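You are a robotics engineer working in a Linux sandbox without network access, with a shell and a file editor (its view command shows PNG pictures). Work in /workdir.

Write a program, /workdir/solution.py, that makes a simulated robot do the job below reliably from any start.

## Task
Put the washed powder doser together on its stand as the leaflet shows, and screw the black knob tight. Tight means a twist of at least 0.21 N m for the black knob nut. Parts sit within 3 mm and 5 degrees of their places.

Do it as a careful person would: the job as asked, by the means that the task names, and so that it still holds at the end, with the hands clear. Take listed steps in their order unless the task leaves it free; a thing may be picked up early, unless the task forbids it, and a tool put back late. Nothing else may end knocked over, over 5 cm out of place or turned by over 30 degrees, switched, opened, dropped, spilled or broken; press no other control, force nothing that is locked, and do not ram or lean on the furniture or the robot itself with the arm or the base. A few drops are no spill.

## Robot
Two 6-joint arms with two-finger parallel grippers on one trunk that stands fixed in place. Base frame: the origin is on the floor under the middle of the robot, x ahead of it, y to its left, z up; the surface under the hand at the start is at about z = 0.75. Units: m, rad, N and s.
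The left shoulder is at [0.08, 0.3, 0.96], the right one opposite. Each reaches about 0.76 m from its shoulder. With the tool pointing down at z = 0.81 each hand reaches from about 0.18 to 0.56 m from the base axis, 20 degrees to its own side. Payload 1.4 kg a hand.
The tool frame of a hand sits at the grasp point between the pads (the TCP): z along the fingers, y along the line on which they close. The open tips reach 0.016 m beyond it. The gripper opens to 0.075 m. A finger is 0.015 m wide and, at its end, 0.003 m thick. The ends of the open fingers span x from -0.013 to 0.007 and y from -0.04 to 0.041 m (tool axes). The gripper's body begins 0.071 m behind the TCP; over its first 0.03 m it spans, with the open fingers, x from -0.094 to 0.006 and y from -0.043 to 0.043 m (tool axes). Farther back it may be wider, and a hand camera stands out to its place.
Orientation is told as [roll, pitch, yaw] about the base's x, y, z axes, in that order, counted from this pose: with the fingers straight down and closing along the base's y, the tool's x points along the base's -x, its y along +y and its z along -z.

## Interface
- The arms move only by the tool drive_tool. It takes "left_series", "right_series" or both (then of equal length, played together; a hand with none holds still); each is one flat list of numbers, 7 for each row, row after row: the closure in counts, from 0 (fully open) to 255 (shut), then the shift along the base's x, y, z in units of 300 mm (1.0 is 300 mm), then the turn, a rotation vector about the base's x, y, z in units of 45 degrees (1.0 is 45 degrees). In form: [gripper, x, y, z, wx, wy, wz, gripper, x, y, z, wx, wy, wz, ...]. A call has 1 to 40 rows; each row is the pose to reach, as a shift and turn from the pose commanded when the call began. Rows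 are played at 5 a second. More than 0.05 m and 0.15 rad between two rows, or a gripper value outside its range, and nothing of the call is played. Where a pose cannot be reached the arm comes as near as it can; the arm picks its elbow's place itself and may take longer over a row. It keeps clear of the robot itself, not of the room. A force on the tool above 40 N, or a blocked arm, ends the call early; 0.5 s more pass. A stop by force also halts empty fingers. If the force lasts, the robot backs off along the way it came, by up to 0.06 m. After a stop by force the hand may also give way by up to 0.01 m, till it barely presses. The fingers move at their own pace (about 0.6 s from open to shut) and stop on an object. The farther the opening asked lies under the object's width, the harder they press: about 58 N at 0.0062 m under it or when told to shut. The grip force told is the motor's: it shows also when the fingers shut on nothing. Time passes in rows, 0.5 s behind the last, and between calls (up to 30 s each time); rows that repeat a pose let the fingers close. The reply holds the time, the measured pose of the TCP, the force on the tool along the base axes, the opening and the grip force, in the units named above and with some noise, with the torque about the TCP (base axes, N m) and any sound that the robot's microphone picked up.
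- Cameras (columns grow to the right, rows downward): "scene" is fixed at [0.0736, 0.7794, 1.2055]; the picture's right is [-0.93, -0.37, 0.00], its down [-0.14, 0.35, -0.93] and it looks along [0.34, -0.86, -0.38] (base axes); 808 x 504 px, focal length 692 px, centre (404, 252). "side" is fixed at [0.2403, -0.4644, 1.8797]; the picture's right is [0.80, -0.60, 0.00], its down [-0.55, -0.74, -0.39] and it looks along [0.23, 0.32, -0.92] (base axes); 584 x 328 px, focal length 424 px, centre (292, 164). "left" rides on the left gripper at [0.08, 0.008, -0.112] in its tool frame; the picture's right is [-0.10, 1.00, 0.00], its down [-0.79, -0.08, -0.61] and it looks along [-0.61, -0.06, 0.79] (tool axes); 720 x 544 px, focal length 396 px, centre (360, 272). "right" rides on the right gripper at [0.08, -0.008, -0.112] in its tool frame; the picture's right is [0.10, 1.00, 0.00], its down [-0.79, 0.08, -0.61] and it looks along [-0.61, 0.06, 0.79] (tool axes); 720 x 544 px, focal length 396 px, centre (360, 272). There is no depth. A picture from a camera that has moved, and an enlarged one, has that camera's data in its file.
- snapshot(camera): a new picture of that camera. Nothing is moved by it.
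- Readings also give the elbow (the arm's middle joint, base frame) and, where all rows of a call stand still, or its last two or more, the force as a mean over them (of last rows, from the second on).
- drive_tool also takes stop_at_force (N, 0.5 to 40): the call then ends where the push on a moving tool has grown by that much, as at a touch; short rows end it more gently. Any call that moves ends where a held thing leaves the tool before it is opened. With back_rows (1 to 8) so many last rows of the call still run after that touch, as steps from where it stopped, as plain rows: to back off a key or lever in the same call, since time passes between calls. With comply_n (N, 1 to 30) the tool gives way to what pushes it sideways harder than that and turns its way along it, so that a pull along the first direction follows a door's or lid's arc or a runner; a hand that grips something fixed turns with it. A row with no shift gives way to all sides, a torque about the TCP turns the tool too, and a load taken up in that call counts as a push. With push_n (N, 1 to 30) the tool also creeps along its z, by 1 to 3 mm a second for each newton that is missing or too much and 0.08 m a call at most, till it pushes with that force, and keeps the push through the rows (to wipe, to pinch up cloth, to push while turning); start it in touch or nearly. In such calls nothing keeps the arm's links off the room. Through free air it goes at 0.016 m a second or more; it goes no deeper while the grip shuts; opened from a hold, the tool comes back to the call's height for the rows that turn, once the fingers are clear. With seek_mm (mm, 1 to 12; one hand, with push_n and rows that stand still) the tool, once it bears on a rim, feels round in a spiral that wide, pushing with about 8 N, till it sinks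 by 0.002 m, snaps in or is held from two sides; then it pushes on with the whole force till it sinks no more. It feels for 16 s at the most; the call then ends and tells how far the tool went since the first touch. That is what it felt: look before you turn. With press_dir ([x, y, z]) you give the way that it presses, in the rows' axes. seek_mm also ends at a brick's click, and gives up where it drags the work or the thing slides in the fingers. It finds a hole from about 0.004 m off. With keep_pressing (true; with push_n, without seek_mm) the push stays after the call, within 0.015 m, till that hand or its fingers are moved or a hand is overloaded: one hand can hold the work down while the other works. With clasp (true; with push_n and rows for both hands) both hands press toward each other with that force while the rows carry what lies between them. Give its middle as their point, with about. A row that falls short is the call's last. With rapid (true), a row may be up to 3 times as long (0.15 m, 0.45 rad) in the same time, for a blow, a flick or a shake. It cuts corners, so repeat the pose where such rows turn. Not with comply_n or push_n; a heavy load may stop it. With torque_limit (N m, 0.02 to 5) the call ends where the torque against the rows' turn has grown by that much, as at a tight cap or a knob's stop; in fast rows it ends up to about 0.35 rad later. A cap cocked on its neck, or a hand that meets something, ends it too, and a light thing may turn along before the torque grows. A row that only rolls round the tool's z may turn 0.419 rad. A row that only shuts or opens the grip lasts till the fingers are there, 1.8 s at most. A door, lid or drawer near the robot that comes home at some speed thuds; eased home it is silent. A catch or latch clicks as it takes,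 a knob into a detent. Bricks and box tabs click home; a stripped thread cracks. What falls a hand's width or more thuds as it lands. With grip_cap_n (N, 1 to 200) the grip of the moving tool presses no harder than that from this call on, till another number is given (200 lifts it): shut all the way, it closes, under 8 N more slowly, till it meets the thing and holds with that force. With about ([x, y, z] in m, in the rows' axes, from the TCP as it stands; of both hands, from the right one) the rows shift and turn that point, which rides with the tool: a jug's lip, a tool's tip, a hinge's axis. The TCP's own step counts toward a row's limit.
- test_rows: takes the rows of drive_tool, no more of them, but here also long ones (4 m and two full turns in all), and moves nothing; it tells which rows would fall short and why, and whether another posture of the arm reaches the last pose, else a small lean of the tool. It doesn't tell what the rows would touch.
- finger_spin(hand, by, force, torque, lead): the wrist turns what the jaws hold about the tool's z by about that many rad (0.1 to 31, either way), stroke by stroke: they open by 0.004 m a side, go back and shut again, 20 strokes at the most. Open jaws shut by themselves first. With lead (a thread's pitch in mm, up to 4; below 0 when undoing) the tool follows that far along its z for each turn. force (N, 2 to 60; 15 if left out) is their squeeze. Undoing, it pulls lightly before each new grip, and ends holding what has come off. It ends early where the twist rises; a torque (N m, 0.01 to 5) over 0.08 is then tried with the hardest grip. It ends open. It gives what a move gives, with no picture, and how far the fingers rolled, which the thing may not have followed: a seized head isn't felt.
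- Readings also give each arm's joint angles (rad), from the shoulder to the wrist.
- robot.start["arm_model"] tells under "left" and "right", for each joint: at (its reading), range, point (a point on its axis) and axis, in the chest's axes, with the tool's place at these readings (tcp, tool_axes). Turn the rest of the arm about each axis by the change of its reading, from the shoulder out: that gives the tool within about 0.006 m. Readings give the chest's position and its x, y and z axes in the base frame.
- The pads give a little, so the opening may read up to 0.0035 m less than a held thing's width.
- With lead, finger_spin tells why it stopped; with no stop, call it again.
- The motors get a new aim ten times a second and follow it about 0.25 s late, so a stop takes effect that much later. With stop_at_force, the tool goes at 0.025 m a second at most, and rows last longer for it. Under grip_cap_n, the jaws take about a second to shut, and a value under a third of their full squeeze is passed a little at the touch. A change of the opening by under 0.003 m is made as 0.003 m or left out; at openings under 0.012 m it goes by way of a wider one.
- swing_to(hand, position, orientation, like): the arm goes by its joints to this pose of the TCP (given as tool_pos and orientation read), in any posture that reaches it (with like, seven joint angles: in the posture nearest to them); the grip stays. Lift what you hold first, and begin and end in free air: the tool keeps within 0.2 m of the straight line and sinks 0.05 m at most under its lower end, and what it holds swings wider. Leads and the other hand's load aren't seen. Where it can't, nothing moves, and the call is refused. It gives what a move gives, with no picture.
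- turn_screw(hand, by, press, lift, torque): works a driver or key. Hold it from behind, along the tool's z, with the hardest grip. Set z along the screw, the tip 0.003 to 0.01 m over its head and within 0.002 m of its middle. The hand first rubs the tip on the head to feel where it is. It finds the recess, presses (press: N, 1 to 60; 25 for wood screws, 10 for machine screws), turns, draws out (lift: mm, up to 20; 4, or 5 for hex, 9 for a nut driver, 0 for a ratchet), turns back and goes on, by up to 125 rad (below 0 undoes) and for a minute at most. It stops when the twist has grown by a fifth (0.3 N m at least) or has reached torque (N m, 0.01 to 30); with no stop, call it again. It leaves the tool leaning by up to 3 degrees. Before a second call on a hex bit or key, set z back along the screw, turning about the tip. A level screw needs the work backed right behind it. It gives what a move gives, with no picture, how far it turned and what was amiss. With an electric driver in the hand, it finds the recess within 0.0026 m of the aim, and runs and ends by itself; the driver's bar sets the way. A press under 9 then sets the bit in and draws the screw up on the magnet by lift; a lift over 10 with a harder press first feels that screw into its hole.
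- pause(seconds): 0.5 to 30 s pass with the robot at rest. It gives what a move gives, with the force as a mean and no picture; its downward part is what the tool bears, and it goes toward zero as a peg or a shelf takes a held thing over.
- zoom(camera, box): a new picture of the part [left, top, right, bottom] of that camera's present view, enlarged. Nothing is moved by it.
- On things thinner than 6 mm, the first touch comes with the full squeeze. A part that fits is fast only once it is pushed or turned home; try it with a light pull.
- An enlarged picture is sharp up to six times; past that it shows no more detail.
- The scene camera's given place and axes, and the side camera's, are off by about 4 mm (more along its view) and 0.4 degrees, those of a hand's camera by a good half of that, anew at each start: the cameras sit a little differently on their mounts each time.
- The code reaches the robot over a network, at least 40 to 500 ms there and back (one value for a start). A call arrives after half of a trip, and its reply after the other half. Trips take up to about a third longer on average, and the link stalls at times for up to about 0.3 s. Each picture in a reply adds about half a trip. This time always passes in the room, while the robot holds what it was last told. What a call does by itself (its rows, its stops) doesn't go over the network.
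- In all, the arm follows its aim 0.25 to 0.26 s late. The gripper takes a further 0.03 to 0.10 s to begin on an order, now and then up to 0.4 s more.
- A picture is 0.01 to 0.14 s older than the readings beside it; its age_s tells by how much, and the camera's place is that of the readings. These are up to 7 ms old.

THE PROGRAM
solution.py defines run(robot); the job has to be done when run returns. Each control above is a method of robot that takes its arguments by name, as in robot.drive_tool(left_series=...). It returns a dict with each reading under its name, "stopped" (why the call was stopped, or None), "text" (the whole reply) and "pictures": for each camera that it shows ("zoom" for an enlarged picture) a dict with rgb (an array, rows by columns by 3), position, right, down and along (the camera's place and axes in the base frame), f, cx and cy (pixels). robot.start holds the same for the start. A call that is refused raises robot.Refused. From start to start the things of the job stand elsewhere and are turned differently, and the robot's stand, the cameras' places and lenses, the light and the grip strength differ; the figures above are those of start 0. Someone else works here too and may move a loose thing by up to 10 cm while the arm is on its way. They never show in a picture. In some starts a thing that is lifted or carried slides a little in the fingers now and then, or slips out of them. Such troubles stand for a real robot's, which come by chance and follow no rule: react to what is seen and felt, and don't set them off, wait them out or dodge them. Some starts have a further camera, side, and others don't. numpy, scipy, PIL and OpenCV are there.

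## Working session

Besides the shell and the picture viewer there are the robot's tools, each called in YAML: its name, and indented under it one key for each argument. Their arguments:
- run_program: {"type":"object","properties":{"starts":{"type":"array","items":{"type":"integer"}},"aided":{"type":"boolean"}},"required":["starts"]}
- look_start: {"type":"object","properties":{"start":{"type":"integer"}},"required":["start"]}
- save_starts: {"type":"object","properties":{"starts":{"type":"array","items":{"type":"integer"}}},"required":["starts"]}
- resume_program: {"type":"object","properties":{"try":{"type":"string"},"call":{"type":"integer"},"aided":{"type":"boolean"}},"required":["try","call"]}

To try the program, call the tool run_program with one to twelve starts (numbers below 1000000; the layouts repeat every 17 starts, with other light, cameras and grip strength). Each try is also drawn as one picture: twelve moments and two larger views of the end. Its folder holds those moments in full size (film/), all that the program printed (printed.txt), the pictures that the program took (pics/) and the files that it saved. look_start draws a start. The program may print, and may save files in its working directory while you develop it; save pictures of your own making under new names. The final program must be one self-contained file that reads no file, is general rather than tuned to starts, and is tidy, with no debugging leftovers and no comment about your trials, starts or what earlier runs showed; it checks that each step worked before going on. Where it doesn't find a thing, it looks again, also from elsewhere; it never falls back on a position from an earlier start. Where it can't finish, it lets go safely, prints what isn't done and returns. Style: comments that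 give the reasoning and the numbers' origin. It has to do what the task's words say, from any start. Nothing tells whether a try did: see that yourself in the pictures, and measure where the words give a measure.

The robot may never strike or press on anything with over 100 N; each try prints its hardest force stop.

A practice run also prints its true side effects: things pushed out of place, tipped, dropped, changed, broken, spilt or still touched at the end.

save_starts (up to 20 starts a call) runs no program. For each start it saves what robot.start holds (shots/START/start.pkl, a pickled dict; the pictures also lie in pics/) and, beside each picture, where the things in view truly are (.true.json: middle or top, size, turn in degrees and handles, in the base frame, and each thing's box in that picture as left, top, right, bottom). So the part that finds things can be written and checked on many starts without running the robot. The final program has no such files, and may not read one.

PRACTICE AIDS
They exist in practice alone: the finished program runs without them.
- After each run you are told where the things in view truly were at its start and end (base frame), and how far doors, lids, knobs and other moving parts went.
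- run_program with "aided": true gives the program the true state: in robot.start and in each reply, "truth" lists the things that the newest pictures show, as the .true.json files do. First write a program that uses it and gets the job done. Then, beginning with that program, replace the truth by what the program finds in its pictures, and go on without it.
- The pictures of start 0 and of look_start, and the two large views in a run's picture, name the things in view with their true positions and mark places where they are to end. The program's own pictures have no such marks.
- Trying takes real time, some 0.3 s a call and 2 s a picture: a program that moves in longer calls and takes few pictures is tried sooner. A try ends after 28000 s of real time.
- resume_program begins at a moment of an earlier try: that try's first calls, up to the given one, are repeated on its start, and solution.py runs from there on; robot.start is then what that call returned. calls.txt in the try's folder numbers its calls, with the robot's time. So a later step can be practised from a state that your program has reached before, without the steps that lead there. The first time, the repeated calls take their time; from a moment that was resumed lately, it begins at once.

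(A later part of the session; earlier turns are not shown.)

```bash
cd /workdir; cat src/1_shapes.py src/2_vision.py
```

```text
"""Put the powder doser together on its stand and screw the black knob tight.

The leaflet's order is: spout, white wear plate, blue wheel, three cups, yellow top plate,
hopper, knob.  The fits have about 0.25 mm of play and 1 mm chamfers, while the arms' readings
are millimetres and degrees off.  So all is done by sight: models of the parts are fitted to the
edges in the hand cameras' pictures, one hand watching while the other one puts a part in.

Units are m, rad and N, except in the parts' drawings, which are in mm.  A pose is a 4 x 4 matrix.
"""
import collections
import copy
import functools
import itertools

import cv2
import numpy as np
from scipy.spatial import ConvexHull

MM = 1e-3
DEG = np.pi / 180
TABLE = 0.75                       # the table's height; the arms are calibrated to agree with it
UP = np.array([0.0, 0.0, 1.0])
DOWN = np.diag([-1.0, 1.0, -1.0])  # the tool's axes at orientation [0, 0, 0]


class Trouble(Exception):
    """A step could not be done."""


# ---------------------------------------------------------------------------------------- poses

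def turn(vector):
    return cv2.Rodrigues(np.asarray(vector, float))[0]


def turn_vector(R):
    """Inverse of turn(); cv2's own rounds tiny turns to zero."""
    axis = np.array([R[2, 1] - R[1, 2], R[0, 2] - R[2, 0], R[1, 0] - R[0, 1]]) / 2
    sine, cosine = np.linalg.norm(axis), (np.trace(R) - 1) / 2
    if sine < 1e-4:
        return axis if cosine > 0 else cv2.Rodrigues(np.ascontiguousarray(R))[0].ravel()
    return axis / sine * np.arctan2(sine, cosine)


def pose(position=(0, 0, 0), R=None):
    T = np.eye(4)
    T[:3, 3] = position
    if R is not None:
        T[:3, :3] = R
    return T


def upright(position, yaw=0.0):
    return pose(position, turn(UP * yaw))


def inverse(T):
    return pose(-T[:3, :3].T @ T[:3, 3], T[:3, :3].T)


def apply(T, points):
    return points @ T[:3, :3].T + T[:3, 3]


def shifted(T, shift):
    return pose(T[:3, 3] + shift, T[:3, :3])


def nudged(T, step):
    """T shifted by step[:3] and turned about its own origin by step[3:], both in base axes."""
    return pose(T[:3, 3] + step[:3], turn(step[3:]) @ T[:3, :3])


def step_between(start, end):
    return np.r_[end[:3, 3] - start[:3, 3], turn_vector(end[:3, :3] @ start[:3, :3].T)]


def yaw_of(T):
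    return np.arctan2(T[1, 0], T[0, 0])


def lean_of(T):
    return np.arccos(np.clip(T[2, 2], -1, 1))


def wrapped(angle, period=2 * np.pi):
    return (angle + period / 2) % period - period / 2


def heading(azimuth):
    return np.array([np.cos(azimuth), np.sin(azimuth), 0.0])


def tool_axes(azimuth, tilt):
    """Fingers closing level, pointing toward azimuth and tilted up from straight down."""
    return turn(UP * azimuth) @ turn([0, -tilt, 0]) @ DOWN


def cross(a, b):
    """np.cross along the last axis, without its overhead."""
    return a[..., [1, 2, 0]] * b[..., [2, 0, 1]] - a[..., [2, 0, 1]] * b[..., [1, 2, 0]]


# --------------------------------------------------------------------------------------- shapes

class Shape:
    """A solid made of upright turned pieces, bores through them, and convex blocks.

    A turned piece or bore is (x, y, [(z, radius), ...]); a block is a list of corners.
    The solid's visible edges are its rings, its boxes' edges, the given lines and its outline.
    """
    PITCH = 0.5 * MM  # spacing of the points kept along an edge

    def __init__(self, turned=(), bores=(), boxes=(), blocks=(), lines=()):
        cones, runs = [], []
        for sign, pieces in ((1, turned), (-1, bores)):
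            for x, y, profile in pieces:
                cones += [(x, y, z0, z1, r0, r1, sign / MM)
                          for (z0, r0), (z1, r1) in zip(profile, profile[1:]) if z1 > z0]
                runs += [self.ring(x * MM, y * MM, z * MM, r * MM) for z, r in profile]
        self.cones = np.array(cones, float).reshape(-1, 7) * MM
        blocks, lines = list(blocks), list(lines)
        for low, high in boxes:
            corners = np.array(list(itertools.product(*zip(low, high))))
            blocks.append(corners)
            lines += [(a, b) for a, b in itertools.combinations(corners, 2) if np.sum(a != b) == 1]
        self.blocks = [np.unique(ConvexHull(np.array(b) * MM).equations.round(7), axis=0) for b in blocks]
        self.runs = runs + [self.line(np.array(a) * MM, np.array(b) * MM) for a, b in lines]
        corners = [np.array(b) * MM for b in blocks] + [points for points, _ in self.runs]
        low, high = np.vstack(corners).min(0), np.vstack(corners).max(0)
        self.middle, self.extent, self.height = (low + high) / 2, np.linalg.norm(high - low) / 2, high[2]
        self.points = np.vstack([points[::12] for points, _ in self.runs] or corners)

    @classmethod
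    def ring(cls, x, y, z, radius):
        count = int(2 * np.pi * radius / cls.PITCH)
        angle = np.arange(count) * 2 * np.pi / count
        c, s = np.cos(angle), np.sin(angle)
        return np.c_[x + radius * c, y + radius * s, z + 0 * c], np.c_[-s, c, 0 * c]

    @classmethod
    def line(cls, a, b):
        length = np.linalg.norm(b - a)
        count = max(1, int(length / cls.PITCH))
        return a + np.outer((np.arange(count) + 0.5) / count, b - a), np.tile((b - a) / length, (count, 1))

    def edges(self, eye, spacing):
        """Points and tangents on all edges as they lie for this eye, hidden ones included."""
        runs = list(self.runs)
        for x, y, z0, z1, r0, r1, sign in self.cones:
            if sign < 0 or z1 - z0 < 3 * MM:
                continue
            away = np.hypot(eye[0] - x, eye[1] - y)
            grazing = (r0 + (r1 - r0) / (z1 - z0) * (eye[2] - z0)) / max(away, MM)
            if abs(grazing) < 1:
                for side in (-1, 1):
                    out = heading(np.arctan2(eye[1] - y, eye[0] - x) + side * np.arccos(grazing))
                    runs.append(self.line([x, y, z0] + r0 * out, [x, y, z1] + r1 * out))
        stride = max(1, round(spacing / self.PITCH))
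        return tuple(np.vstack([run[k][stride // 2::stride] for run in runs]) for k in (0, 1))

    def thickness(self, points, eye):
        """How much of the solid lies between each point and the eye."""
        way = eye - points
        length = np.linalg.norm(way, axis=1)
        way = way / length[:, None]
        way[np.abs(way) < 1e-9] = 1e-9
        total = np.zeros(len(points))
        if len(self.cones):
            x, y, z0, z1, r0, r1, sign = self.cones.T[:, :, None]
            (px, py, pz), (dx, dy, dz) = points.T, way.T
            slope = (r1 - r0) / (z1 - z0)
            radius, growth = r0 + slope * (pz - z0), slope * dz
            a = dx * dx + dy * dy - growth ** 2
            a[np.abs(a) < 1e-12] = 1e-12
            b = (px - x) * dx + (py - y) * dy - radius * growth
            root = np.sqrt(np.maximum(b * b - a * ((px - x) ** 2 + (py - y) ** 2 - radius ** 2), 0))
            first, last = -b / a - root / np.abs(a), -b / a + root / np.abs(a)
            # A ray steeper than the cone's flank stays inside it toward the cone's wide end.
            enter = np.where(a > 0, first, np.where(growth > 0, last, -np.inf))
            leave = np.where(a > 0, last, np.where(growth > 0, np.inf, first))
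            ends = (z0 - pz) / dz, (z1 - pz) / dz
            enter = np.maximum(np.maximum(enter, np.minimum(*ends)), 0)
            leave = np.minimum(np.minimum(leave, np.maximum(*ends)), length)
            total += (sign * np.maximum(leave - enter, 0)).sum(0)
        for planes in self.blocks:
            rate = way @ planes[:, :3].T
            rate[np.abs(rate) < 1e-9] = 1e-9
            reach = -(points @ planes[:, :3].T + planes[:, 3] + 1e-6) / rate
            enter = np.maximum(np.where(rate < 0, reach, 0).max(1), 0)
            leave = np.minimum(np.where(rate > 0, reach, np.inf).min(1), length)
            total += np.maximum(leave - enter, 0)
        return total

    def clearance(self, points):
        """Least distance of the points from the solid with its bores filled; below 0 inside."""
        least = np.inf
        outer = self.cones[self.cones[:, 6] > 0]
        if len(outer):
            x, y, z0, z1, r0, r1, _ = outer.T[:, :, None]
            px, py, pz = points.T
            aside = np.hypot(px - x, py - y) - (r0 + (r1 - r0) * np.clip((pz - z0) / (z1 - z0), 0, 1))
            above = np.maximum(z0 - pz, pz - z1)
            least = (np.hypot(np.maximum(aside, 0), np.maximum(above, 0))
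                     + np.minimum(np.maximum(aside, above), 0)).min()
        for planes in self.blocks:
            least = min(least, (points @ planes[:, :3].T + planes[:, 3]).max(1).min())
        return least


def chamfered_bore(x, y, radius, low, high, chamfer=1.0):
    return x, y, [(low, radius + chamfer), (low + chamfer, radius), (high - chamfer, radius),
                  (high, radius + chamfer)]


# The drawings were measured by fitting them to enlarged pictures (good to about 0.1 mm).
# A part's origin is the middle of its underside.  The stand's is the foot of its spindle, with
# x to the right and y to the rear as the leaflet shows it.
STAND_HEIGHT = 85 * MM
CUP_HOLES = [(0.0, -40.0), (34.64, 20.0), (-34.64, 20.0)]  # on a circle of 40 mm, one in front
STAND = Shape(
    turned=[(0, 0, [(0, 5), (56.1, 5), (57.5, 3.6)]),
            (-86, 40, [(0, 9), (45.5, 9), (45.5, 4), (58, 4), (59.3, 2.7)]),
            (86, 40, [(0, 9), (45.5, 9), (45.5, 3.7), (62.5, 3.7)])],
    bores=[chamfered_bore(0, -40, 12.25, -8, 0)],
    boxes=[((-102, -70, -8), (102, 70, 0)),
           ((-102, -60, -85), (-94, 60, -8)), ((94, -60, -85), (102, 60, -8))])
# Behind the stand the leaflet leans back and the powder tubs stand; the hands keep out of there.
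BACKDROP = Shape(blocks=[[(x, y, z) for x in (40, 650) for y, z in ((88, -85), (185, 225), (260, 225), (260, -85))],
                         list(itertools.product((-650, 40), (103, 260), (-85, 32)))])


class Kind:
    """A kind of part: its shape, how it is held and how it goes onto the stand (all in mm).

    face:   height and radii of rings on its top, by which it is looked for
    grips:  radius of the round that is gripped, height of the fingertips, top of that round
    seat:   where its origin ends up on the stand
    entry:  how far above the seat it first meets what it fits on or in
    period: the turn after which it looks the same; None if it is round
    key:    how far from its axis it has to fit on something, so that its turn matters
    """

    def __init__(self, name, shape, face, grips, seat, entry, period=None, key=0):
        self.name, self.shape, self.period, self.key = name, shape, period, key * MM
        self.girth = shape.cones[:, 4:6].max()
        self.face = face[0] * MM, np.array(face[1]) * MM
        self.grips, self.seat, self.entry = np.array(grips) * MM, np.array(seat) * MM, entry * MM


SPOUT = Kind(
    "outlet spout",
    Shape(turned=[(0, 0, [(0, 10.7), (1.3, 12), (36, 12), (36, 17), (43, 17), (44, 16)])],
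          bores=[(0, 0, [(0, 10), (34, 10), (44, 11.9)])]),
    face=(44, [11.9, 16.5]), grips=[(17, 34.5, 43)], seat=(0, -40, -36), entry=36)
WHITE = Kind(
    "white wear plate",
    Shape(turned=[(0, 0, [(0, 64), (8, 64), (8, 12), (28.6, 12), (30, 10.6)])],
          bores=[(0, 0, [(0, 5.25), (30, 5.25)]), chamfered_bore(0, -40, 17.45, 0, 8)]),
    face=(8, [64]), grips=[(12, 11.5, 28)], seat=(0, 0, 0), entry=57.5, period=2 * np.pi, key=40)
WHEEL = Kind(
    "blue cup wheel",
    Shape(turned=[(0, 0, [(0, 62), (12, 62), (12, 18), (23.4, 18)])],
          bores=[(0, 0, [(0, 12.2), (23.4, 12.2)])] + [chamfered_bore(*c, 13.25, 0, 12) for c in CUP_HOLES]),
    face=(12, [62]), grips=[(18, 13.5, 23.4)], seat=(0, 0, 8), entry=22, period=2 * np.pi / 3, key=15)
CUP = Kind(
    "measuring cup",
    Shape(turned=[(0, 0, [(0, 11.6), (1.4, 13), (11.6, 13), (11.6, 16), (23.6, 16), (23.6, 13),
                          (33.8, 13), (35.2, 11.6)])],
          bores=[(0, 0, [(0, 10.25), (35.2, 10.25)])]),
    face=(35.2, [10.25, 12.3]), grips=[(16, 13.5, 23.6), (13, 25, 33.8)], seat=(0, 0, 8.4), entry=11.6)
YELLOW = Kind(
    "yellow top plate",
    Shape(turned=[(0, 0, [(0, 62), (12, 62), (12, 14), (28, 14)])],
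          bores=[(0, 0, [(0, 5.2), (28, 5.2)])] + [chamfered_bore(*c, 13.35, 0, 12, 1.2) for c in CUP_HOLES]),
    face=(12, [62]), grips=[(14, 14.5, 28)], seat=(0, 0, 32), entry=25.5, period=2 * np.pi / 3, key=40)
HOPPER = Kind(
    "powder hopper",
    Shape(turned=[(0, 0, [(6, 15.5), (18, 15.5), (52, 36), (82, 36)])],
          bores=[(0, 0, [(52, 34.8), (82, 34.8)])] + [chamfered_bore(x, 0, 4.25, 0, 6, 0.85) for x in (-86, 86)],
          boxes=[((-100, -18, 0), (100, 18, 6))]),
    face=(82, [35.4]), grips=[(36, 50, 82)], seat=(0, 40, 45.2), entry=17, period=np.pi, key=86)
KNOB = Kind(
    "black knob nut",
    Shape(turned=[(0, 0, [(0, 8.6), (9, 8.6), (9, 15.8), (21, 15.8), (22, 14.8)])],
          bores=[(0, 0, [(0, 4.1), (22, 4.1)])]),
    face=(22, [15.3]), grips=[(16, 6, 21), (16, 9, 21)], seat=(86, 40, 58.4), entry=4.1)
THREAD = 7.25 * MM  # the knob's seat is where its thread begins; it is screwed down this far from there
LEAD = 1.25 * MM    # for each turn: M8
ORDER = [SPOUT, WHITE, WHEEL, CUP, CUP, CUP, YELLOW, HOPPER, KNOB]


# The hand, in its tool frame (mm), from the robot's data and from pictures of it.  Each finger
# is a triangular plate, straight on the camera's side (+x) and thickening toward its root.
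FULLY_OPEN = 75 * MM
FINGER_SECTIONS = [(16, -5, 3), (-12, -28, 7), (-54, -75, 24), (-71, -94, 26)]  # z, far x, thickness
FINGER_BACK = 7                                                                # near x
FINGERTIP = np.array([FINGER_BACK, 0, 16]) * MM  # the lowest corner when the tool is tilted
HAND_BOXES = [((-94, -43, -85), (8, 43, -54)),     # slides
              ((-74, -30, -200), (-14, 30, -85)),  # motors
              ((-14, -9, -128), (80, 9, -117))]    # the camera's stalk
CAMERA_CUBE = [(89 + dx, y, -121 + dz) for y in (-20, 20) for dx, dz in ((16, 2), (-2, 16), (-16, -2), (2, -16))]


def finger_blocks(opening, margin=0.0):
    blocks = []
    for side in (-1, 1):
        sections = [[(x, side * (opening / MM / 2 + y), z + margin * (z > 0))
                     for x in (far - margin, FINGER_BACK + margin) for y in (-margin / 2, thick + margin)]
                    for z, far, thick in FINGER_SECTIONS]
        blocks += [a + b for a, b in zip(sections, sections[1:])]
    return blocks


@functools.lru_cache(None)
def hand_shape(opening):
    """What the hand hides in a picture, with a margin for its own uncertain place."""
    boxes = [list(itertools.product(*zip(*box))) for box in HAND_BOXES[:2]]
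    return Shape(blocks=finger_blocks(opening, margin=1.5) + boxes)


@functools.lru_cache(None)
def hand_points(opening):
    """Points along the hand's edges, for keeping it clear of things."""
    points = []
    boxes = [list(itertools.product(*zip(*box))) for box in HAND_BOXES]
    for blocks, pitch in ((finger_blocks(opening), 6), (boxes + [CAMERA_CUBE], 16)):
< truncated lines 328-383 >
...icture and the frame of its camera (x right, y down, z along the view).

    arm and q tell which arm took it at which angles; hands are the bodies of the hands in it.
    """

    def __init__(self, picture, frame, arm=None, hands=()):
        self.frame, self.rgb = frame, picture["rgb"]
        self.arm, self.q, self.hands = arm, arm and arm.q, list(hands)
        self.f, self.centre = picture["f"], np.array([picture["cx"], picture["cy"]]) - 0.5
        self.size = np.array(self.rgb.shape[1::-1])
        # The square root evens out the contrast of edges on dark and on bright things.
        self.image = cv2.GaussianBlur(16 * np.sqrt(self.rgb.astype(np.float32) + 4), (0, 0), 0.8)
        self.slopes = [cv2.Sobel(self.image, cv2.CV_32F, *axis, scale=1 / 8) for axis in ((1, 0), (0, 1))]
        self.strength = np.sqrt(sum((s * s).sum(2) for s in self.slopes))
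        self.noise = max(0.7, float(np.percentile(self.strength[::3, ::3], 30)))
        self.maps = {}

    @property
    def eye(self):
        return self.frame.T[:3, 3]

    def project(self, points):
        local = (points - self.eye) @ self.frame.T[:3, :3]
        return self.centre + self.f * local[..., :2] / np.maximum(local[..., 2:], MM)

    def shows(self, pixels, border=4):
        return np.all((pixels > border) & (pixels < self.size - 1 - border), axis=-1)

    def scale(self, point):
        """Pixels per metre at a point."""
        return self.f / max((point - self.eye) @ self.frame.T[:3, 2], 0.05)

    def normals(self, points, tangents):
        """The points' pixels, the edges' normals there, and how long the tangents look."""
        pixels = self.project(points)
        along = (self.project(points + 1e-4 * tangents) - pixels) / 1e-4
        length = np.maximum(np.linalg.norm(along, axis=-1), 1e-9)
        return pixels, along[..., ::-1] * [1, -1] / length[..., None], length

    def nearest_edges(self, pixels, normals, reach):
        """Distance along each normal to the nearest clear edge within reach; nan without one."""
        steps = np.arange(-reach - 1, reach + 1.01, 0.5)
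        profile = 0
        for aside in (-2, -1, 0, 1, 2):
            grid = (pixels + aside * normals[:, ::-1] * [1, -1])[:, None] + normals[:, None] * steps[:, None]
            profile = profile + cv2.remap(self.image, grid.astype(np.float32), None, cv2.INTER_LINEAR,
                                          borderMode=cv2.BORDER_REPLICATE) / 5
        slope = np.linalg.norm(profile[:, 2:] - profile[:, :-2], axis=2)
        before, here, after, steps = slope[:, :-2], slope[:, 1:-1], slope[:, 2:], steps[2:-2]
        merit = ((here > before) & (here >= after) & (here > 1.5 + 1.3 * self.noise)) \
            * np.minimum(here, 12) * np.exp(-0.5 * (steps / (0.6 * reach)) ** 2)
        best = np.arange(len(pixels)), merit.argmax(1)
        between = 0.25 * (before - after)[best] / np.minimum((before - 2 * here + after)[best], -1e-6)
        return np.where(merit[best] > 0, steps[best[1]] + between, np.nan)

    def direction_map(self, blur):
        """Thinned edges as (cos, sin) of twice their direction, smeared over blur pixels."""
        if blur not in self.maps:
            dx, dy = self.slopes
            cos2, sin2 = (dx * dx - dy * dy).sum(2), 2 * (dx * dy).sum(2)
            angle = np.arctan2(sin2, cos2) / 2
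            u, v = np.meshgrid(*(np.arange(n, dtype=np.float32) for n in self.size))
            crest = np.ones(angle.shape, bool)
            for side in (-1, 1):
                crest &= self.strength >= cv2.remap(self.strength, u + side * np.cos(angle),
                                                    v + side * np.sin(angle), cv2.INTER_LINEAR)
            weight = crest / (self.strength ** 2 + (1.5 + 2.5 * self.noise) ** 2)
            self.maps[blur] = 2.5 * blur * cv2.GaussianBlur(np.dstack([cos2 * weight, sin2 * weight]), (0, 0), blur)
        return self.maps[blur]

    def agreement(self, pixels, normals, blur):
        """For each pixel: 1 on an edge with that normal, about 0 on plain or speckled ground."""
        u, v = np.moveaxis(np.clip(pixels + 0.5, 0, self.size - 1).astype(np.int32), -1, 0)
        found = self.direction_map(blur)[v, u]
        nx, ny = np.moveaxis(normals, -1, 0)
        return np.clip(found[..., 0] * (nx * nx - ny * ny) + found[..., 1] * 2 * nx * ny, -0.5, 1) * self.shows(pixels)

    def colour(self, points):
        u, v = np.clip(self.project(points) + 0.5, 0, self.size - 1).astype(int).T
        return np.median(self.rgb[v, u], axis=0)


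def unhidden(points, eye, bodies):
    """Which of the points no body hides from the eye."""
    free = np.ones(len(points), bool)
    if not len(points):
        return free
    middle = points.mean(0)
    sight, width = middle - eye, np.linalg.norm(points - middle, axis=1).max()
    for body in bodies:
        nearest = eye + sight * np.clip((body.middle - eye) @ sight / (sight @ sight), 0, 1)
        if np.linalg.norm(body.middle - nearest) > width + body.shape.extent:
            continue
        if free.any():
            to_body = inverse(body.T)
            free[free] = body.shape.thickness(apply(to_body, points[free]), apply(to_body, eye)) < 0.3 * MM
    return free


def visible_edges(view, body, scene, pixels_apart=4):
    """Points and tangents, in the body's own axes, on those of its edges that the view shows."""
    T = body.T
    points, tangents = body.shape.edges(apply(inverse(T), view.eye), pixels_apart / view.scale(body.middle))
    keep = view.shows(view.project(apply(T, points)))
    keep[keep] = unhidden(apply(T, points[keep]), view.eye, [body, *(b for b in scene if b is not body), *view.hands])
    return points[keep], tangents[keep]


def fit(views, bodies, scene=(), reaches=(6, 4, 3, 2, 2)):
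    """Move the free frames of cameras and bodies till the bodies' edges lie on the pictures'.

    Bodies in scene only hide things.  Each round looks for edges within its reach (pixels) and
    takes robust least-squares steps.  Returns for each body the share of its edge points that
    lie within a pixel of an edge, and their number.
    """
    frames = list({id(x.frame): x.frame for x in [*views, *bodies] if x.frame.covariance is not None}.values())
    column = {id(frame): slice(6 * k, 6 * k + 6) for k, frame in enumerate(frames)}
    prior = np.zeros((6 * len(frames),) * 2)
    for frame in frames:
        prior[column[id(frame)], column[id(frame)]] = np.linalg.inv(frame.covariance)
    scene = list(bodies) + [b for b in scene if b not in bodies]
    for number, reach in enumerate(reaches):
        if number % 3 == 0:
            seen = [(view, body, *visible_edges(view, body, scene)) for view in views for body in bodies]
        rows, misses, weights = [np.zeros((0, len(prior)))], [[]], [[]]
        tally = {body: np.zeros(2) for body in bodies}
        for view, body, points, tangents in seen:
            if not len(points):
                continue
            points = apply(body.T, points)
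            pixels, normals, length = view.normals(points, tangents @ body.T[:3, :3].T)
            weight = np.clip(length / view.scale(body.middle), 0.2, 1)  # foreshortened edges crowd
            miss = view.nearest_edges(pixels, normals, reach)
            tally[body] += weight[np.abs(miss) < 1].sum(), weight.sum()
            R = view.frame.T[:3, :3]
            local = (points - view.eye) @ R
            pull = np.c_[normals, -(normals * local[:, :2]).sum(1) / local[:, 2]] @ R.T * view.f / local[:, 2:]
            row = np.zeros((len(points), len(prior)))
            for frame, sign in ((body.frame, 1), (view.frame, -1)):
                if id(frame) in column:
                    row[:, column[id(frame)]] += sign * np.c_[pull, cross(points - frame.T[:3, 3], pull)]
            found = np.isfinite(miss)
            rows.append(row[found])
            misses.append(miss[found])
            weights.append(weight[found])
        if not frames:
            continue
        J, miss, weight = np.vstack(rows), np.concatenate(misses), np.concatenate(weights)
        home = np.concatenate([step_between(frame.T, frame.prior) for frame in frames])
        step = np.zeros(len(prior))
        for _ in range(6):
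            # A point counts as good to a pixel or more, since its neighbours' errors are alike.
            w = weight / (1 + ((miss - J @ step) / (0.3 * reach)) ** 2) ** 2 / (0.5 * reach) ** 2
            normal = J.T @ (J * w[:, None]) + prior
            step = np.linalg.solve(normal, J.T @ (w * miss) + prior @ home)
        posterior = np.linalg.inv(normal)
        for frame in frames:
            frame.T = nudged(frame.T, step[column[id(frame)]])
            frame.posterior = posterior[column[id(frame)], column[id(frame)]]
    return {body: (hits / max(count, 1), count) for body, (hits, count) in tally.items()}


def grid(*ranges):
    """All combinations of steps; each range is (reach to either side, step), or 0 for none."""
    axes = [np.arange(-round(r[0] / r[1]), round(r[0] / r[1]) + 1) * r[1] if r else [0.0] for r in ranges]
    return np.stack(np.meshgrid(*axes, indexing="ij"), -1).reshape(-1, len(axes))


def slide(views, body, scene, shifts, tolerance, turns=((0, 0, 0),), most=160):
    """Try a body at all these shifts and turns and leave it where it matches the edges best.

    tolerance (m) is how far off an edge may be.  Returns the mean agreement there.
    """
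    start, best = body.frame.T, (-1.0, body.frame.T)
    for vector in turns:
        body.frame.T = nudged(start, np.r_[0, 0, 0, vector])
        score, count = np.zeros(len(shifts)), 0
        for view in views:
            points, tangents = visible_edges(view, body, scene)
            stride = 1 + len(points) // most
            points = apply(body.T, points[::stride])
            _, normals, _ = view.normals(points, tangents[::stride] @ body.T[:3, :3].T)
            blur = float(2 ** np.round(np.log2(np.clip(tolerance * view.scale(body.middle), 1, 8))))
            pixels = view.project(shifts[:, None] + points)
            score += view.agreement(pixels, normals, blur).sum(1)
            count += len(points)
        score /= count + 10  # a few stray points are no match
        if score.max() > best[0]:
            best = score.max(), shifted(body.frame.T, shifts[score.argmax()])
    body.frame.T = best[1]
    return best[0]


def peaks(places, scores, apart, most, least):
    """The best places, no two nearer to each other than apart."""
    scores, found = scores.copy(), []
    while len(found) < most and len(scores) and scores.max() > least:
        found.append(scores.argmax())
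        scores[np.linalg.norm(places - places[found[-1]], axis=1) < apart] = -1
    return found


def ring_places(view, kind, scene, places):
    """Those places on the table where the view shows rings like the ones on a part's top."""
    height, radii = kind.face
    places = places[view.shows(view.project(places + UP * height), border=-20)]
    scale = view.scale(places.mean(0)) if len(places) else 0
    around = np.array([heading(a) for a in np.arange(20) * np.pi / 10])
    scores = np.zeros(len(places))
    for radius in radii:
        pixels, normals, _ = view.normals((places[:, None] + UP * height + radius * around).astype(np.float32),
                                          cross(UP, around).astype(np.float32))
        scores += view.agreement(pixels, normals, 1.0 if scale < 1500 else 2.0).mean(1) / len(radii)
    found = places[peaks(places, scores, max(radii), 7 if max(radii) < 0.03 else 3, 0.25)]
    return found[unhidden(found + UP * (height + MM), view.eye, [*scene, *view.hands])]


def looks_like(kind, view, body, scene):
    """Whether the colour of a part's top suits its kind, by a wide margin for tinted light."""
    height, radii = kind.face
    radius = {WHITE: 60 * MM, WHEEL: 58 * MM, YELLOW: 58 * MM, KNOB: 10 * MM}.get(kind)
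    if radius is None:
        return True
    points = apply(body.T, Shape.ring(0, 0, height, radius)[0][::4])
    points = points[view.shows(view.project(points)) & unhidden(points, view.eye, [*scene, *view.hands])]
    if len(points) < 5:
        return False
    red, green, blue = view.colour(points)
    return {WHITE: min(red, green, blue) > max(90, 0.6 * max(red, green, blue)),
            WHEEL: blue > 1.5 * red and blue > 1.15 * green,
            YELLOW: red > 1.5 * blue,
            KNOB: max(red, green, blue) < 115}[kind]


def match_on_table(views, kind, T, scene, reach, any_yaw):
    """Fit a part that stands on the table within reach of pose T.  Returns it, and fit()'s two figures."""
    body = Body(kind.shape, Frame(T), kind=kind)
    if kind.period and any_yaw:
        turns = np.outer(np.arange(0, kind.period, 4 * DEG), UP)
        slide(views, body, scene, grid((reach, reach / 2), (reach, reach / 2), 0), 2 * MM, turns, most=400)
    step = max(reach / 8, 0.75 * MM)
    slide(views, body, scene, grid((reach, step), (reach, step), (2 * MM, MM)), step)
    x, y = body.T[:2, 3]
    found = body.T
    body.frame.expect(upright([x, y, TABLE], yaw_of(found)), spread(5 * MM, 2 * MM, 0.6 * DEG, 8 * DEG))
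    body.frame.T = found
    share, count = fit(views, [body], scene, reaches=(4, 3, 2, 2))[body]
    body.frame.covariance = None
    if count < 25 or not any(looks_like(kind, view, body, scene) for view in views):
        share = 0.0
    return body, share, count


def find_stand(view):
    """The stand's pose for a camera whose own pose may still be 6 degrees off, or None.

    Its top and posts are tried all over the table, turned up to 45 degrees from facing the robot.
    """
    places = grid((0.2, 6 * MM), (0.42, 6 * MM), 0) + [0.58, 0, TABLE + STAND_HEIGHT]
    places = places[view.shows(view.project(places))]
    if not len(places):
        return None
    middle = places[np.linalg.norm(view.project(places) - view.size * [0.5, 0.25], axis=1).argmin()]
    guesses = []
    for yaw in np.arange(-135, -44, 4) * DEG:
        body = Body(STAND, Frame(upright(middle, yaw)))
        points, tangents = STAND.edges(apply(inverse(body.T), view.eye), 14 / view.scale(middle))
        seen = unhidden(apply(body.T, points), view.eye, [body])
        points, tangents = points[seen], tangents[seen]
        R = body.T[:3, :3]
        _, normals, _ = view.normals(middle + points @ R.T, tangents @ R.T)
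        scores = view.agreement(view.project(places[:, None] + points @ R.T), normals, 4.0).mean(1)
        guesses += [(scores[k], upright(places[k], yaw)) for k in peaks(places, scores, 0.015, 2, 0.05)]
    best = 0.55, None
    for _, T in sorted(guesses, key=lambda guess: -guess[0])[:10]:
        body = Body(STAND, Frame(T, spread(0.03, 0.03, 5 * DEG, 10 * DEG)))
        share, count = fit([view], [body], reaches=(20, 16, 12, 12, 9, 9, 6, 6, 4, 3, 2, 2))[body]
        if share > best[0] and count > 150 and lean_of(body.T) < 12 * DEG:
            best = share, body.T
    return best[1]
```

```bash
cd /workdir; sed -n 322,348p src/1_shapes.py; sed -n 1,40p src/2_vision.py; cat src/3_arm.py
```

```text
@functools.lru_cache(None)
def hand_points(opening):
    """Points along the hand's edges, for keeping it clear of things."""
    points = []
    boxes = [list(itertools.product(*zip(*box))) for box in HAND_BOXES]
    for blocks, pitch in ((finger_blocks(opening), 6), (boxes + [CAMERA_CUBE], 16)):
        for corners in blocks:
            for a, b in itertools.combinations(np.array(corners, float), 2):
                points.append(np.linspace(a, b, 2 + int(np.linalg.norm(b - a) / pitch)))
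    points = np.vstack(points)
    return points[np.unique((points / 3).round(), axis=0, return_index=True)[1]] * MM


def finger_outline(opening):
    """The fingers' outline as their own camera sees it, averaged over many camera mountings."""
    lines = []
    for side in (-1, 1):
        y = opening / MM / 2
        for path in ([(-9.4, y, 9), (-19.1, y, -3), (-26.5, y, -15), (-34.8, y, -27)],
                     [(7.3, y + 3, 9), (7.3, y + 5.2, -3), (7.3, y + 6.9, -13), (7.3, y + 11.8, -25),
                      (7.3, y + 17.7, -39), (7.3, y + 23.4, -53)],
                     [(5.3, y, 14.3), (-2.7, y, 14.3)], [(6.3, y + 0.5, 14.6), (6.3, y + 2.5, 14.6)]):
            path = np.array(path) * [1, side, 1]
            lines += list(zip(path, path[1:]))
    return Shape(lines=lines)


# --------------------------------------------------------------------------------------- vision

class Frame:
    """A pose.  With a covariance (of a step as in nudged()) fit() may change it."""

    def __init__(self, T, covariance=None):
        self.T = T
        self.expect(T, covariance)

    def expect(self, T, covariance):
        self.T, self.prior, self.covariance = T, T, covariance


def spread(level, height, lean, yaw):
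    """The covariance of a pose from its four kinds of standard deviation."""
    return np.diag(np.array([level, level, height, lean, lean, yaw]) ** 2)


class Body:
    """A shape in a frame; several can share one, as the cups share the wheel's."""

    def __init__(self, shape, frame, offset=np.eye(4), kind=None):
        self.shape, self.frame, self.offset, self.kind = shape, frame, offset, kind

    @property
    def T(self):
        return self.frame.T @ self.offset

    @property
    def middle(self):
        return apply(self.T, self.shape.middle)


class View:
    """A picture and the frame of its camera (x right, y down, z along the view).

    arm and q tell which arm took it at which angles; hands are the bodies of the hands in it.
    """

    def __init__(self, picture, frame, arm=None, hands=()):
# ----------------------------------------------------------------------------------------- arms

JOINTS = [0, 1, 3, 4, 5, 6]  # the third of the seven angles in a reading belongs to no joint
# Friction holds a joint still while its command is within this much of it (measured by moving
# to and fro; each arm goes on learning its own).  At the tool that comes to 8 mm in height.
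DEAD_BAND = np.array([4.5, 17, 9, 8, 10, 7]) * 1e-3
RUN_UP = np.array([10, 26, 26, 26, 18, 15]) * 1e-3  # enough for each joint to be sliding steadily
BENT_ELBOW = 0.55  # the arm is straight at 0.24; the last 0.3 rad add only 6 mm of reach
# Balls round the hand (tool frame: x, y, z, radius), for keeping the two arms apart.
HAND_BALLS = np.array([(-5, -30, -5, 25), (-5, 30, -5, 25), (-20, -30, -55, 45), (-20, 30, -55, 45),
                       (-65, -25, -65, 45), (-65, 25, -65, 45), (-44, 0, -120, 45),
                       (30, 0, -122, 25), (85, 0, -121, 28)]) * MM


def from_axes(axes):
    """The turn whose columns are nearest to these three rounded axes."""
    u, _, v = np.linalg.svd(np.array(axes, float).T)
    return u @ v


def camera_pose(picture):
    return pose(picture["position"], from_axes([picture["right"], picture["down"], picture["along"]]))


def eased(count):
    """Fractions of a way, starting and ending slowly; the longest step is 1.5 / count."""
    s = np.arange(1, count + 1) / count
    return s * s * (3 - 2 * s)


class Arm:
    """One arm.  q is its joint angles as read; pose is where its tool truly is.

    The two differ by an offset in each joint's zero and a small one at the flange, which
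    Workplace.calibrate() finds.
    """

    def __init__(self, robot, name):
        self.robot, self.name = robot, name
        model = robot.start["arm_model"][name]
        chest = pose(robot.start["chest position"], from_axes(robot.start["chest axes"]))
        self.home, self.limits = np.array(model["at"])[JOINTS], np.array(model["range"])[JOINTS]
        self.pivots = apply(chest, np.array(model["point"])[JOINTS])
        axes = np.array(model["axis"])[JOINTS] @ chest[:3, :3].T
        self.axes = axes / np.linalg.norm(axes, axis=1)[:, None]
        self.tool = chest @ pose(model["tcp"], from_axes(model["tool_axes"]))
        self.side = np.sign(self.pivots[0, 1])
        self.offsets, self.flange = np.zeros(6), np.zeros(6)
        self.read(robot.start)
        self.given_mount = inverse(self.chain(self.q)[2]) @ camera_pose(robot.start["pictures"][name])
        self.mount = self.given_mount
        self.command, self.closure = self.q, 0.0
        # A joint moves once its command leads it by centre + band or by centre - band.
        self.centre, self.band, self.last_way = np.zeros(6), DEAD_BAND, np.zeros(6)
        self.arrivals = 0  # how often in a row it has come to nearly the same pose
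        self.load, self.grasp = None, None  # the body in the fingers, and its pose in the tool frame
        self.lens = View(robot.start["pictures"][name], Frame(np.eye(4)))

    # Kinematics

    def chain(self, q):
        """The joints' pivots and axes and the tool's pose, by the robot's own model."""
        R, shift, pivots, axes = np.eye(3), np.zeros(3), [], []
        for pivot, axis, angle in zip(self.pivots, self.axes, q - self.home):
            pivots.append(R @ pivot + shift)
            axes.append(R @ axis)
            R = R @ turn(axis * angle)
            shift = pivots[-1] - R @ pivot
        return np.array(pivots), np.array(axes), pose(shift, R) @ self.tool

    def jacobian(self, q, point):
        pivots, axes, _ = self.chain(q)
        return np.c_[cross(axes, point - pivots), axes].T

    def unchain(self, T, q):
        """Inverse of chain() by Newton's method from q; None where it finds no answer."""
        for _ in range(14):
            pivots, axes, here = self.chain(q)
            miss = step_between(here, T)
            if np.abs(miss).max() < 1e-5:
                return q
            J = np.c_[cross(axes, here[:3, 3] - pivots), axes].T
            step = np.linalg.solve(J.T @ J + 1e-7 * np.eye(6), J.T @ miss)
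            q = q + step / max(1, np.abs(step).max() / 0.5)
        return None

    def pose_at(self, q):
        return self.chain(q + self.offsets)[2] @ nudged(np.eye(4), self.flange)

    @property
    def pose(self):
        return self.pose_at(self.q)

    def bearing(self, point):
        return np.arctan2(point[1] - self.pivots[0, 1], point[0] - self.pivots[0, 0])

    def leeway(self, q):
        """How far the joints are from the ends of their useful ranges."""
        return min((q - self.limits[:, 0]).min() - 0.06, (self.limits[:, 1] - q).min() - 0.06, q[2] - BENT_ELBOW)

    def angles(self, T, near=None, slack=0.0):
        """The angles that put the tool truly at T, or None if that is out of reach."""
        if near is None:
            near = np.r_[self.bearing(T[:3, 3]) * self.axes[0, 2], self.home[1:3], 0.5, self.home[4:]]
        q = self.unchain(T @ inverse(nudged(np.eye(4), self.flange)), near + self.offsets)
        return None if q is None or self.leeway(q - self.offsets) < -slack else q - self.offsets

    def balls(self, q):
        """Middles and radii of balls that cover the arm from the elbow on, and its load."""
        pivots, _, T = self.chain(q + self.offsets)
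        links = np.vstack([np.linspace(pivots[2], pivots[3], 6), pivots[4:]])
        middles, radii = [links, apply(T, HAND_BALLS[:, :3])], [np.full(len(links), 0.05), HAND_BALLS[:, 3]]
        if self.load:
            middles.append([apply(T @ self.grasp, self.load.shape.middle)])
            radii.append([0.8 * self.load.shape.extent])
        return np.vstack(middles), np.concatenate(radii)

    # Readings

    def read(self, reply):
        roll, pitch, yaw = reply[self.name + "_orientation"]
        T = pose(reply[self.name + "_tool_pos"], turn([0, 0, yaw]) @ turn([0, pitch, 0]) @ turn([roll, 0, 0]) @ DOWN)
        self.q = np.array(reply[self.name + "_joint angles"])[JOINTS]
        self.refine(T)
        self.opening = reply[self.name + "_gripper_width"]
        self.torque = np.array(reply[self.name + "_wrist_torque"])

    def refine(self, T):
        """The tool's pose is told more finely than the angles are."""
        q = self.unchain(T, self.q)
        self.q = self.q if q is None else q

    def picture(self, box=None):
        if box is None:
            picture = self.robot.snapshot(camera=self.name)["pictures"][self.name]
        else:
            picture = self.robot.zoom(camera=self.name, box=box)["pictures"]["zoom"]
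        self.refine(camera_pose(picture) @ inverse(self.given_mount))
        return picture

    # Moves

    def play(self, commands, **options):
        """Send these commanded angles as rows.  Returns why the robot stopped, or None."""
        steps, last = [], self.command
        for command in commands:
            way = step_between(self.chain(last)[2], self.chain(command)[2])
            count = 1 + int(max(np.linalg.norm(way[:3]) / 0.045, np.linalg.norm(way[3:]) / 0.14))
            steps += list(np.linspace(last, command, count + 1)[1:])
            last = command
        for first in range(0, len(steps), 40):
            origin, rows = self.chain(self.command)[2], []
            for self.command in steps[first:first + 40]:
                way = step_between(origin, self.chain(self.command)[2])
                rows += [self.closure, *(way[:3] / 0.3), *(way[3:] / (45 * DEG))]
            reply = self.robot.drive_tool(**{self.name + "_series": [float(x) for x in rows]}, **options)
            self.read(reply)
            note_call(self, reply, len(rows) // 7)  #dev
            if reply["stopped"] or "out of reach" in reply["text"]:
                self.command, self.last_way = self.q + self.centre, np.zeros(6)
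                if reply["stopped"]:
                    return reply["stopped"]
        return None

    def learn(self, ways, gain):
        """After a free move: what the joints that moved these ways lag is the edge of their band."""
        lead = self.command - self.q
        surprise = lead - self.centre - ways * self.band
        wider = np.where(ways * self.last_way < 0, ways * surprise, 0)
        self.band = np.clip(self.band + 0.1 * wider, 0.5 * DEAD_BAND, 2.5 * DEAD_BAND)
        self.centre = np.where(ways != 0, self.centre + gain * (lead - self.centre - ways * self.band),
                               np.clip(self.centre, lead - self.band, lead + self.band))
        self.last_way = np.where(ways != 0, ways, self.last_way)

    def follow(self, path, touching=False, **options):
        """Move through these angles, leading each joint by its dead band.

        The path starts from where the arm is, so a push that was left over is given up first.
        A joint that has less than its play (0.003 rad) to go isn't turned round for that.
        """
        start, commands, ways = self.q, [], np.zeros(6)
        lead = np.clip(self.command - start, self.centre - 1.2 * self.band, self.centre + 1.2 * self.band)
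        for k, (before, q) in enumerate(zip([start, *path], path)):
            ahead = path[min(k + 1, len(path) - 1)] - before
            ways = np.where(np.abs(ahead) > 0.003, np.sign(ahead), ways)
            lead = np.where(ways != 0, self.centre + ways * self.band, lead)
            if not commands:  # take up most of the slack first, so that all joints start together
                commands.append(start + 0.8 * lead + 0.2 * (self.command - start))
            commands.append(q + lead)
        stopped = self.play(commands + commands[-1:], **options)
        self.arrivals = 0
        if not (touching or stopped):
            self.learn(ways, gain=0.5)
        return stopped

    def straight(self, T, pace=0.012):
        """Angles along the straight way to T, at most pace (m) apart; None if out of reach."""
        start = self.pose
        way = step_between(start, T)
        count = 1 + int(1.5 * max(np.linalg.norm(way[:3]), 0.2 * np.linalg.norm(way[3:])) / pace)
        path = [self.q]
        for fraction in eased(count):
            path.append(self.angles(nudged(start, fraction * way), path[-1], slack=0.045))
            if path[-1] is None:
                return None
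        return path[1:]

    def move(self, T, pace=0.012, touching=False):
        path = self.straight(T, pace)
        if path is None:
            raise Trouble("a pose is out of reach")
        return self.follow(path, touching)

    def arrive(self, T, onward=-UP, within=1.0 * MM, tries=3):
        """Come to T precisely, ready to go on in the direction onward.

        Small corrections drown in the joints' friction and play.  So, as on a machine tool, each
        joint backs off and takes a run-up, always from the same side.  That scatters by 0.7 mm
        across the way and twice as much along it; the lag is averaged over the tries.
        """
        q = self.angles(T, self.q, slack=0.03)
        if q is None:
            raise Trouble("a pose is out of reach")
        J = self.jacobian(q + self.offsets, T[:3, 3])
        rates = np.linalg.solve(J, np.r_[onward * 12 * MM, 0, 0, 0])
        choices = np.array(list(itertools.product((1, -1), repeat=6)))
        moves = choices * RUN_UP @ J[:3].T
        ways = choices[np.argmax(choices @ rates + 0.5 * moves @ onward - np.linalg.norm(cross(moves, onward), axis=1))]
        for _ in range(tries):
            back, lead = q + self.centre - ways * (RUN_UP + self.band), self.centre + ways * self.band
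            if self.play([back, back, *(q + lead - np.outer([0.8, 0.45, 0.15, 0, 0], ways * RUN_UP))]):
                return
            self.learn(ways, gain=1 / (1.25 + self.arrivals))
            self.arrivals = min(self.arrivals + 1, 2)
            miss = step_between(self.pose, T)[:3]
            note("arrive", self.name, ways, step_between(self.pose, T) * 1000)  #dev
            if np.linalg.norm(cross(miss, onward)) < within and abs(miss @ onward) < 3 * within:
                return

    def wiggle(self, depth, radius):
        """Push down as if to go depth further, while circling: that helps a part off a rim."""
        J = self.jacobian(self.q + self.offsets, self.pose[:3, 3])
        steps = np.linalg.inv(J)[:, :3]
        down = self.centre + np.sign(-steps[:, 2]) * self.band * (np.abs(steps[:, 2]) > 0.3) - steps[:, 2] * depth
        fading = np.r_[np.linspace(0.4, 1, 6), np.linspace(1, 0, 10)]
        self.play([self.q + down + steps @ heading(k * np.pi / 3) * radius * size for k, size in enumerate(fading)])
        self.last_way = np.zeros(6)

    def relax(self):
        """Stop pushing on whatever the tool touches."""
        self.last_way = np.zeros(6)
        self.play([self.q + self.centre] * 2)

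    def open(self, opening):
        self.closure = 255 * max(0.0, 1 - opening / FULLY_OPEN)
        self.load = None
        self.play([self.command] * 2)

    def shut(self, force):
        self.closure = 255.0
        self.play([self.command] * 3, grip_cap_n=force)
```

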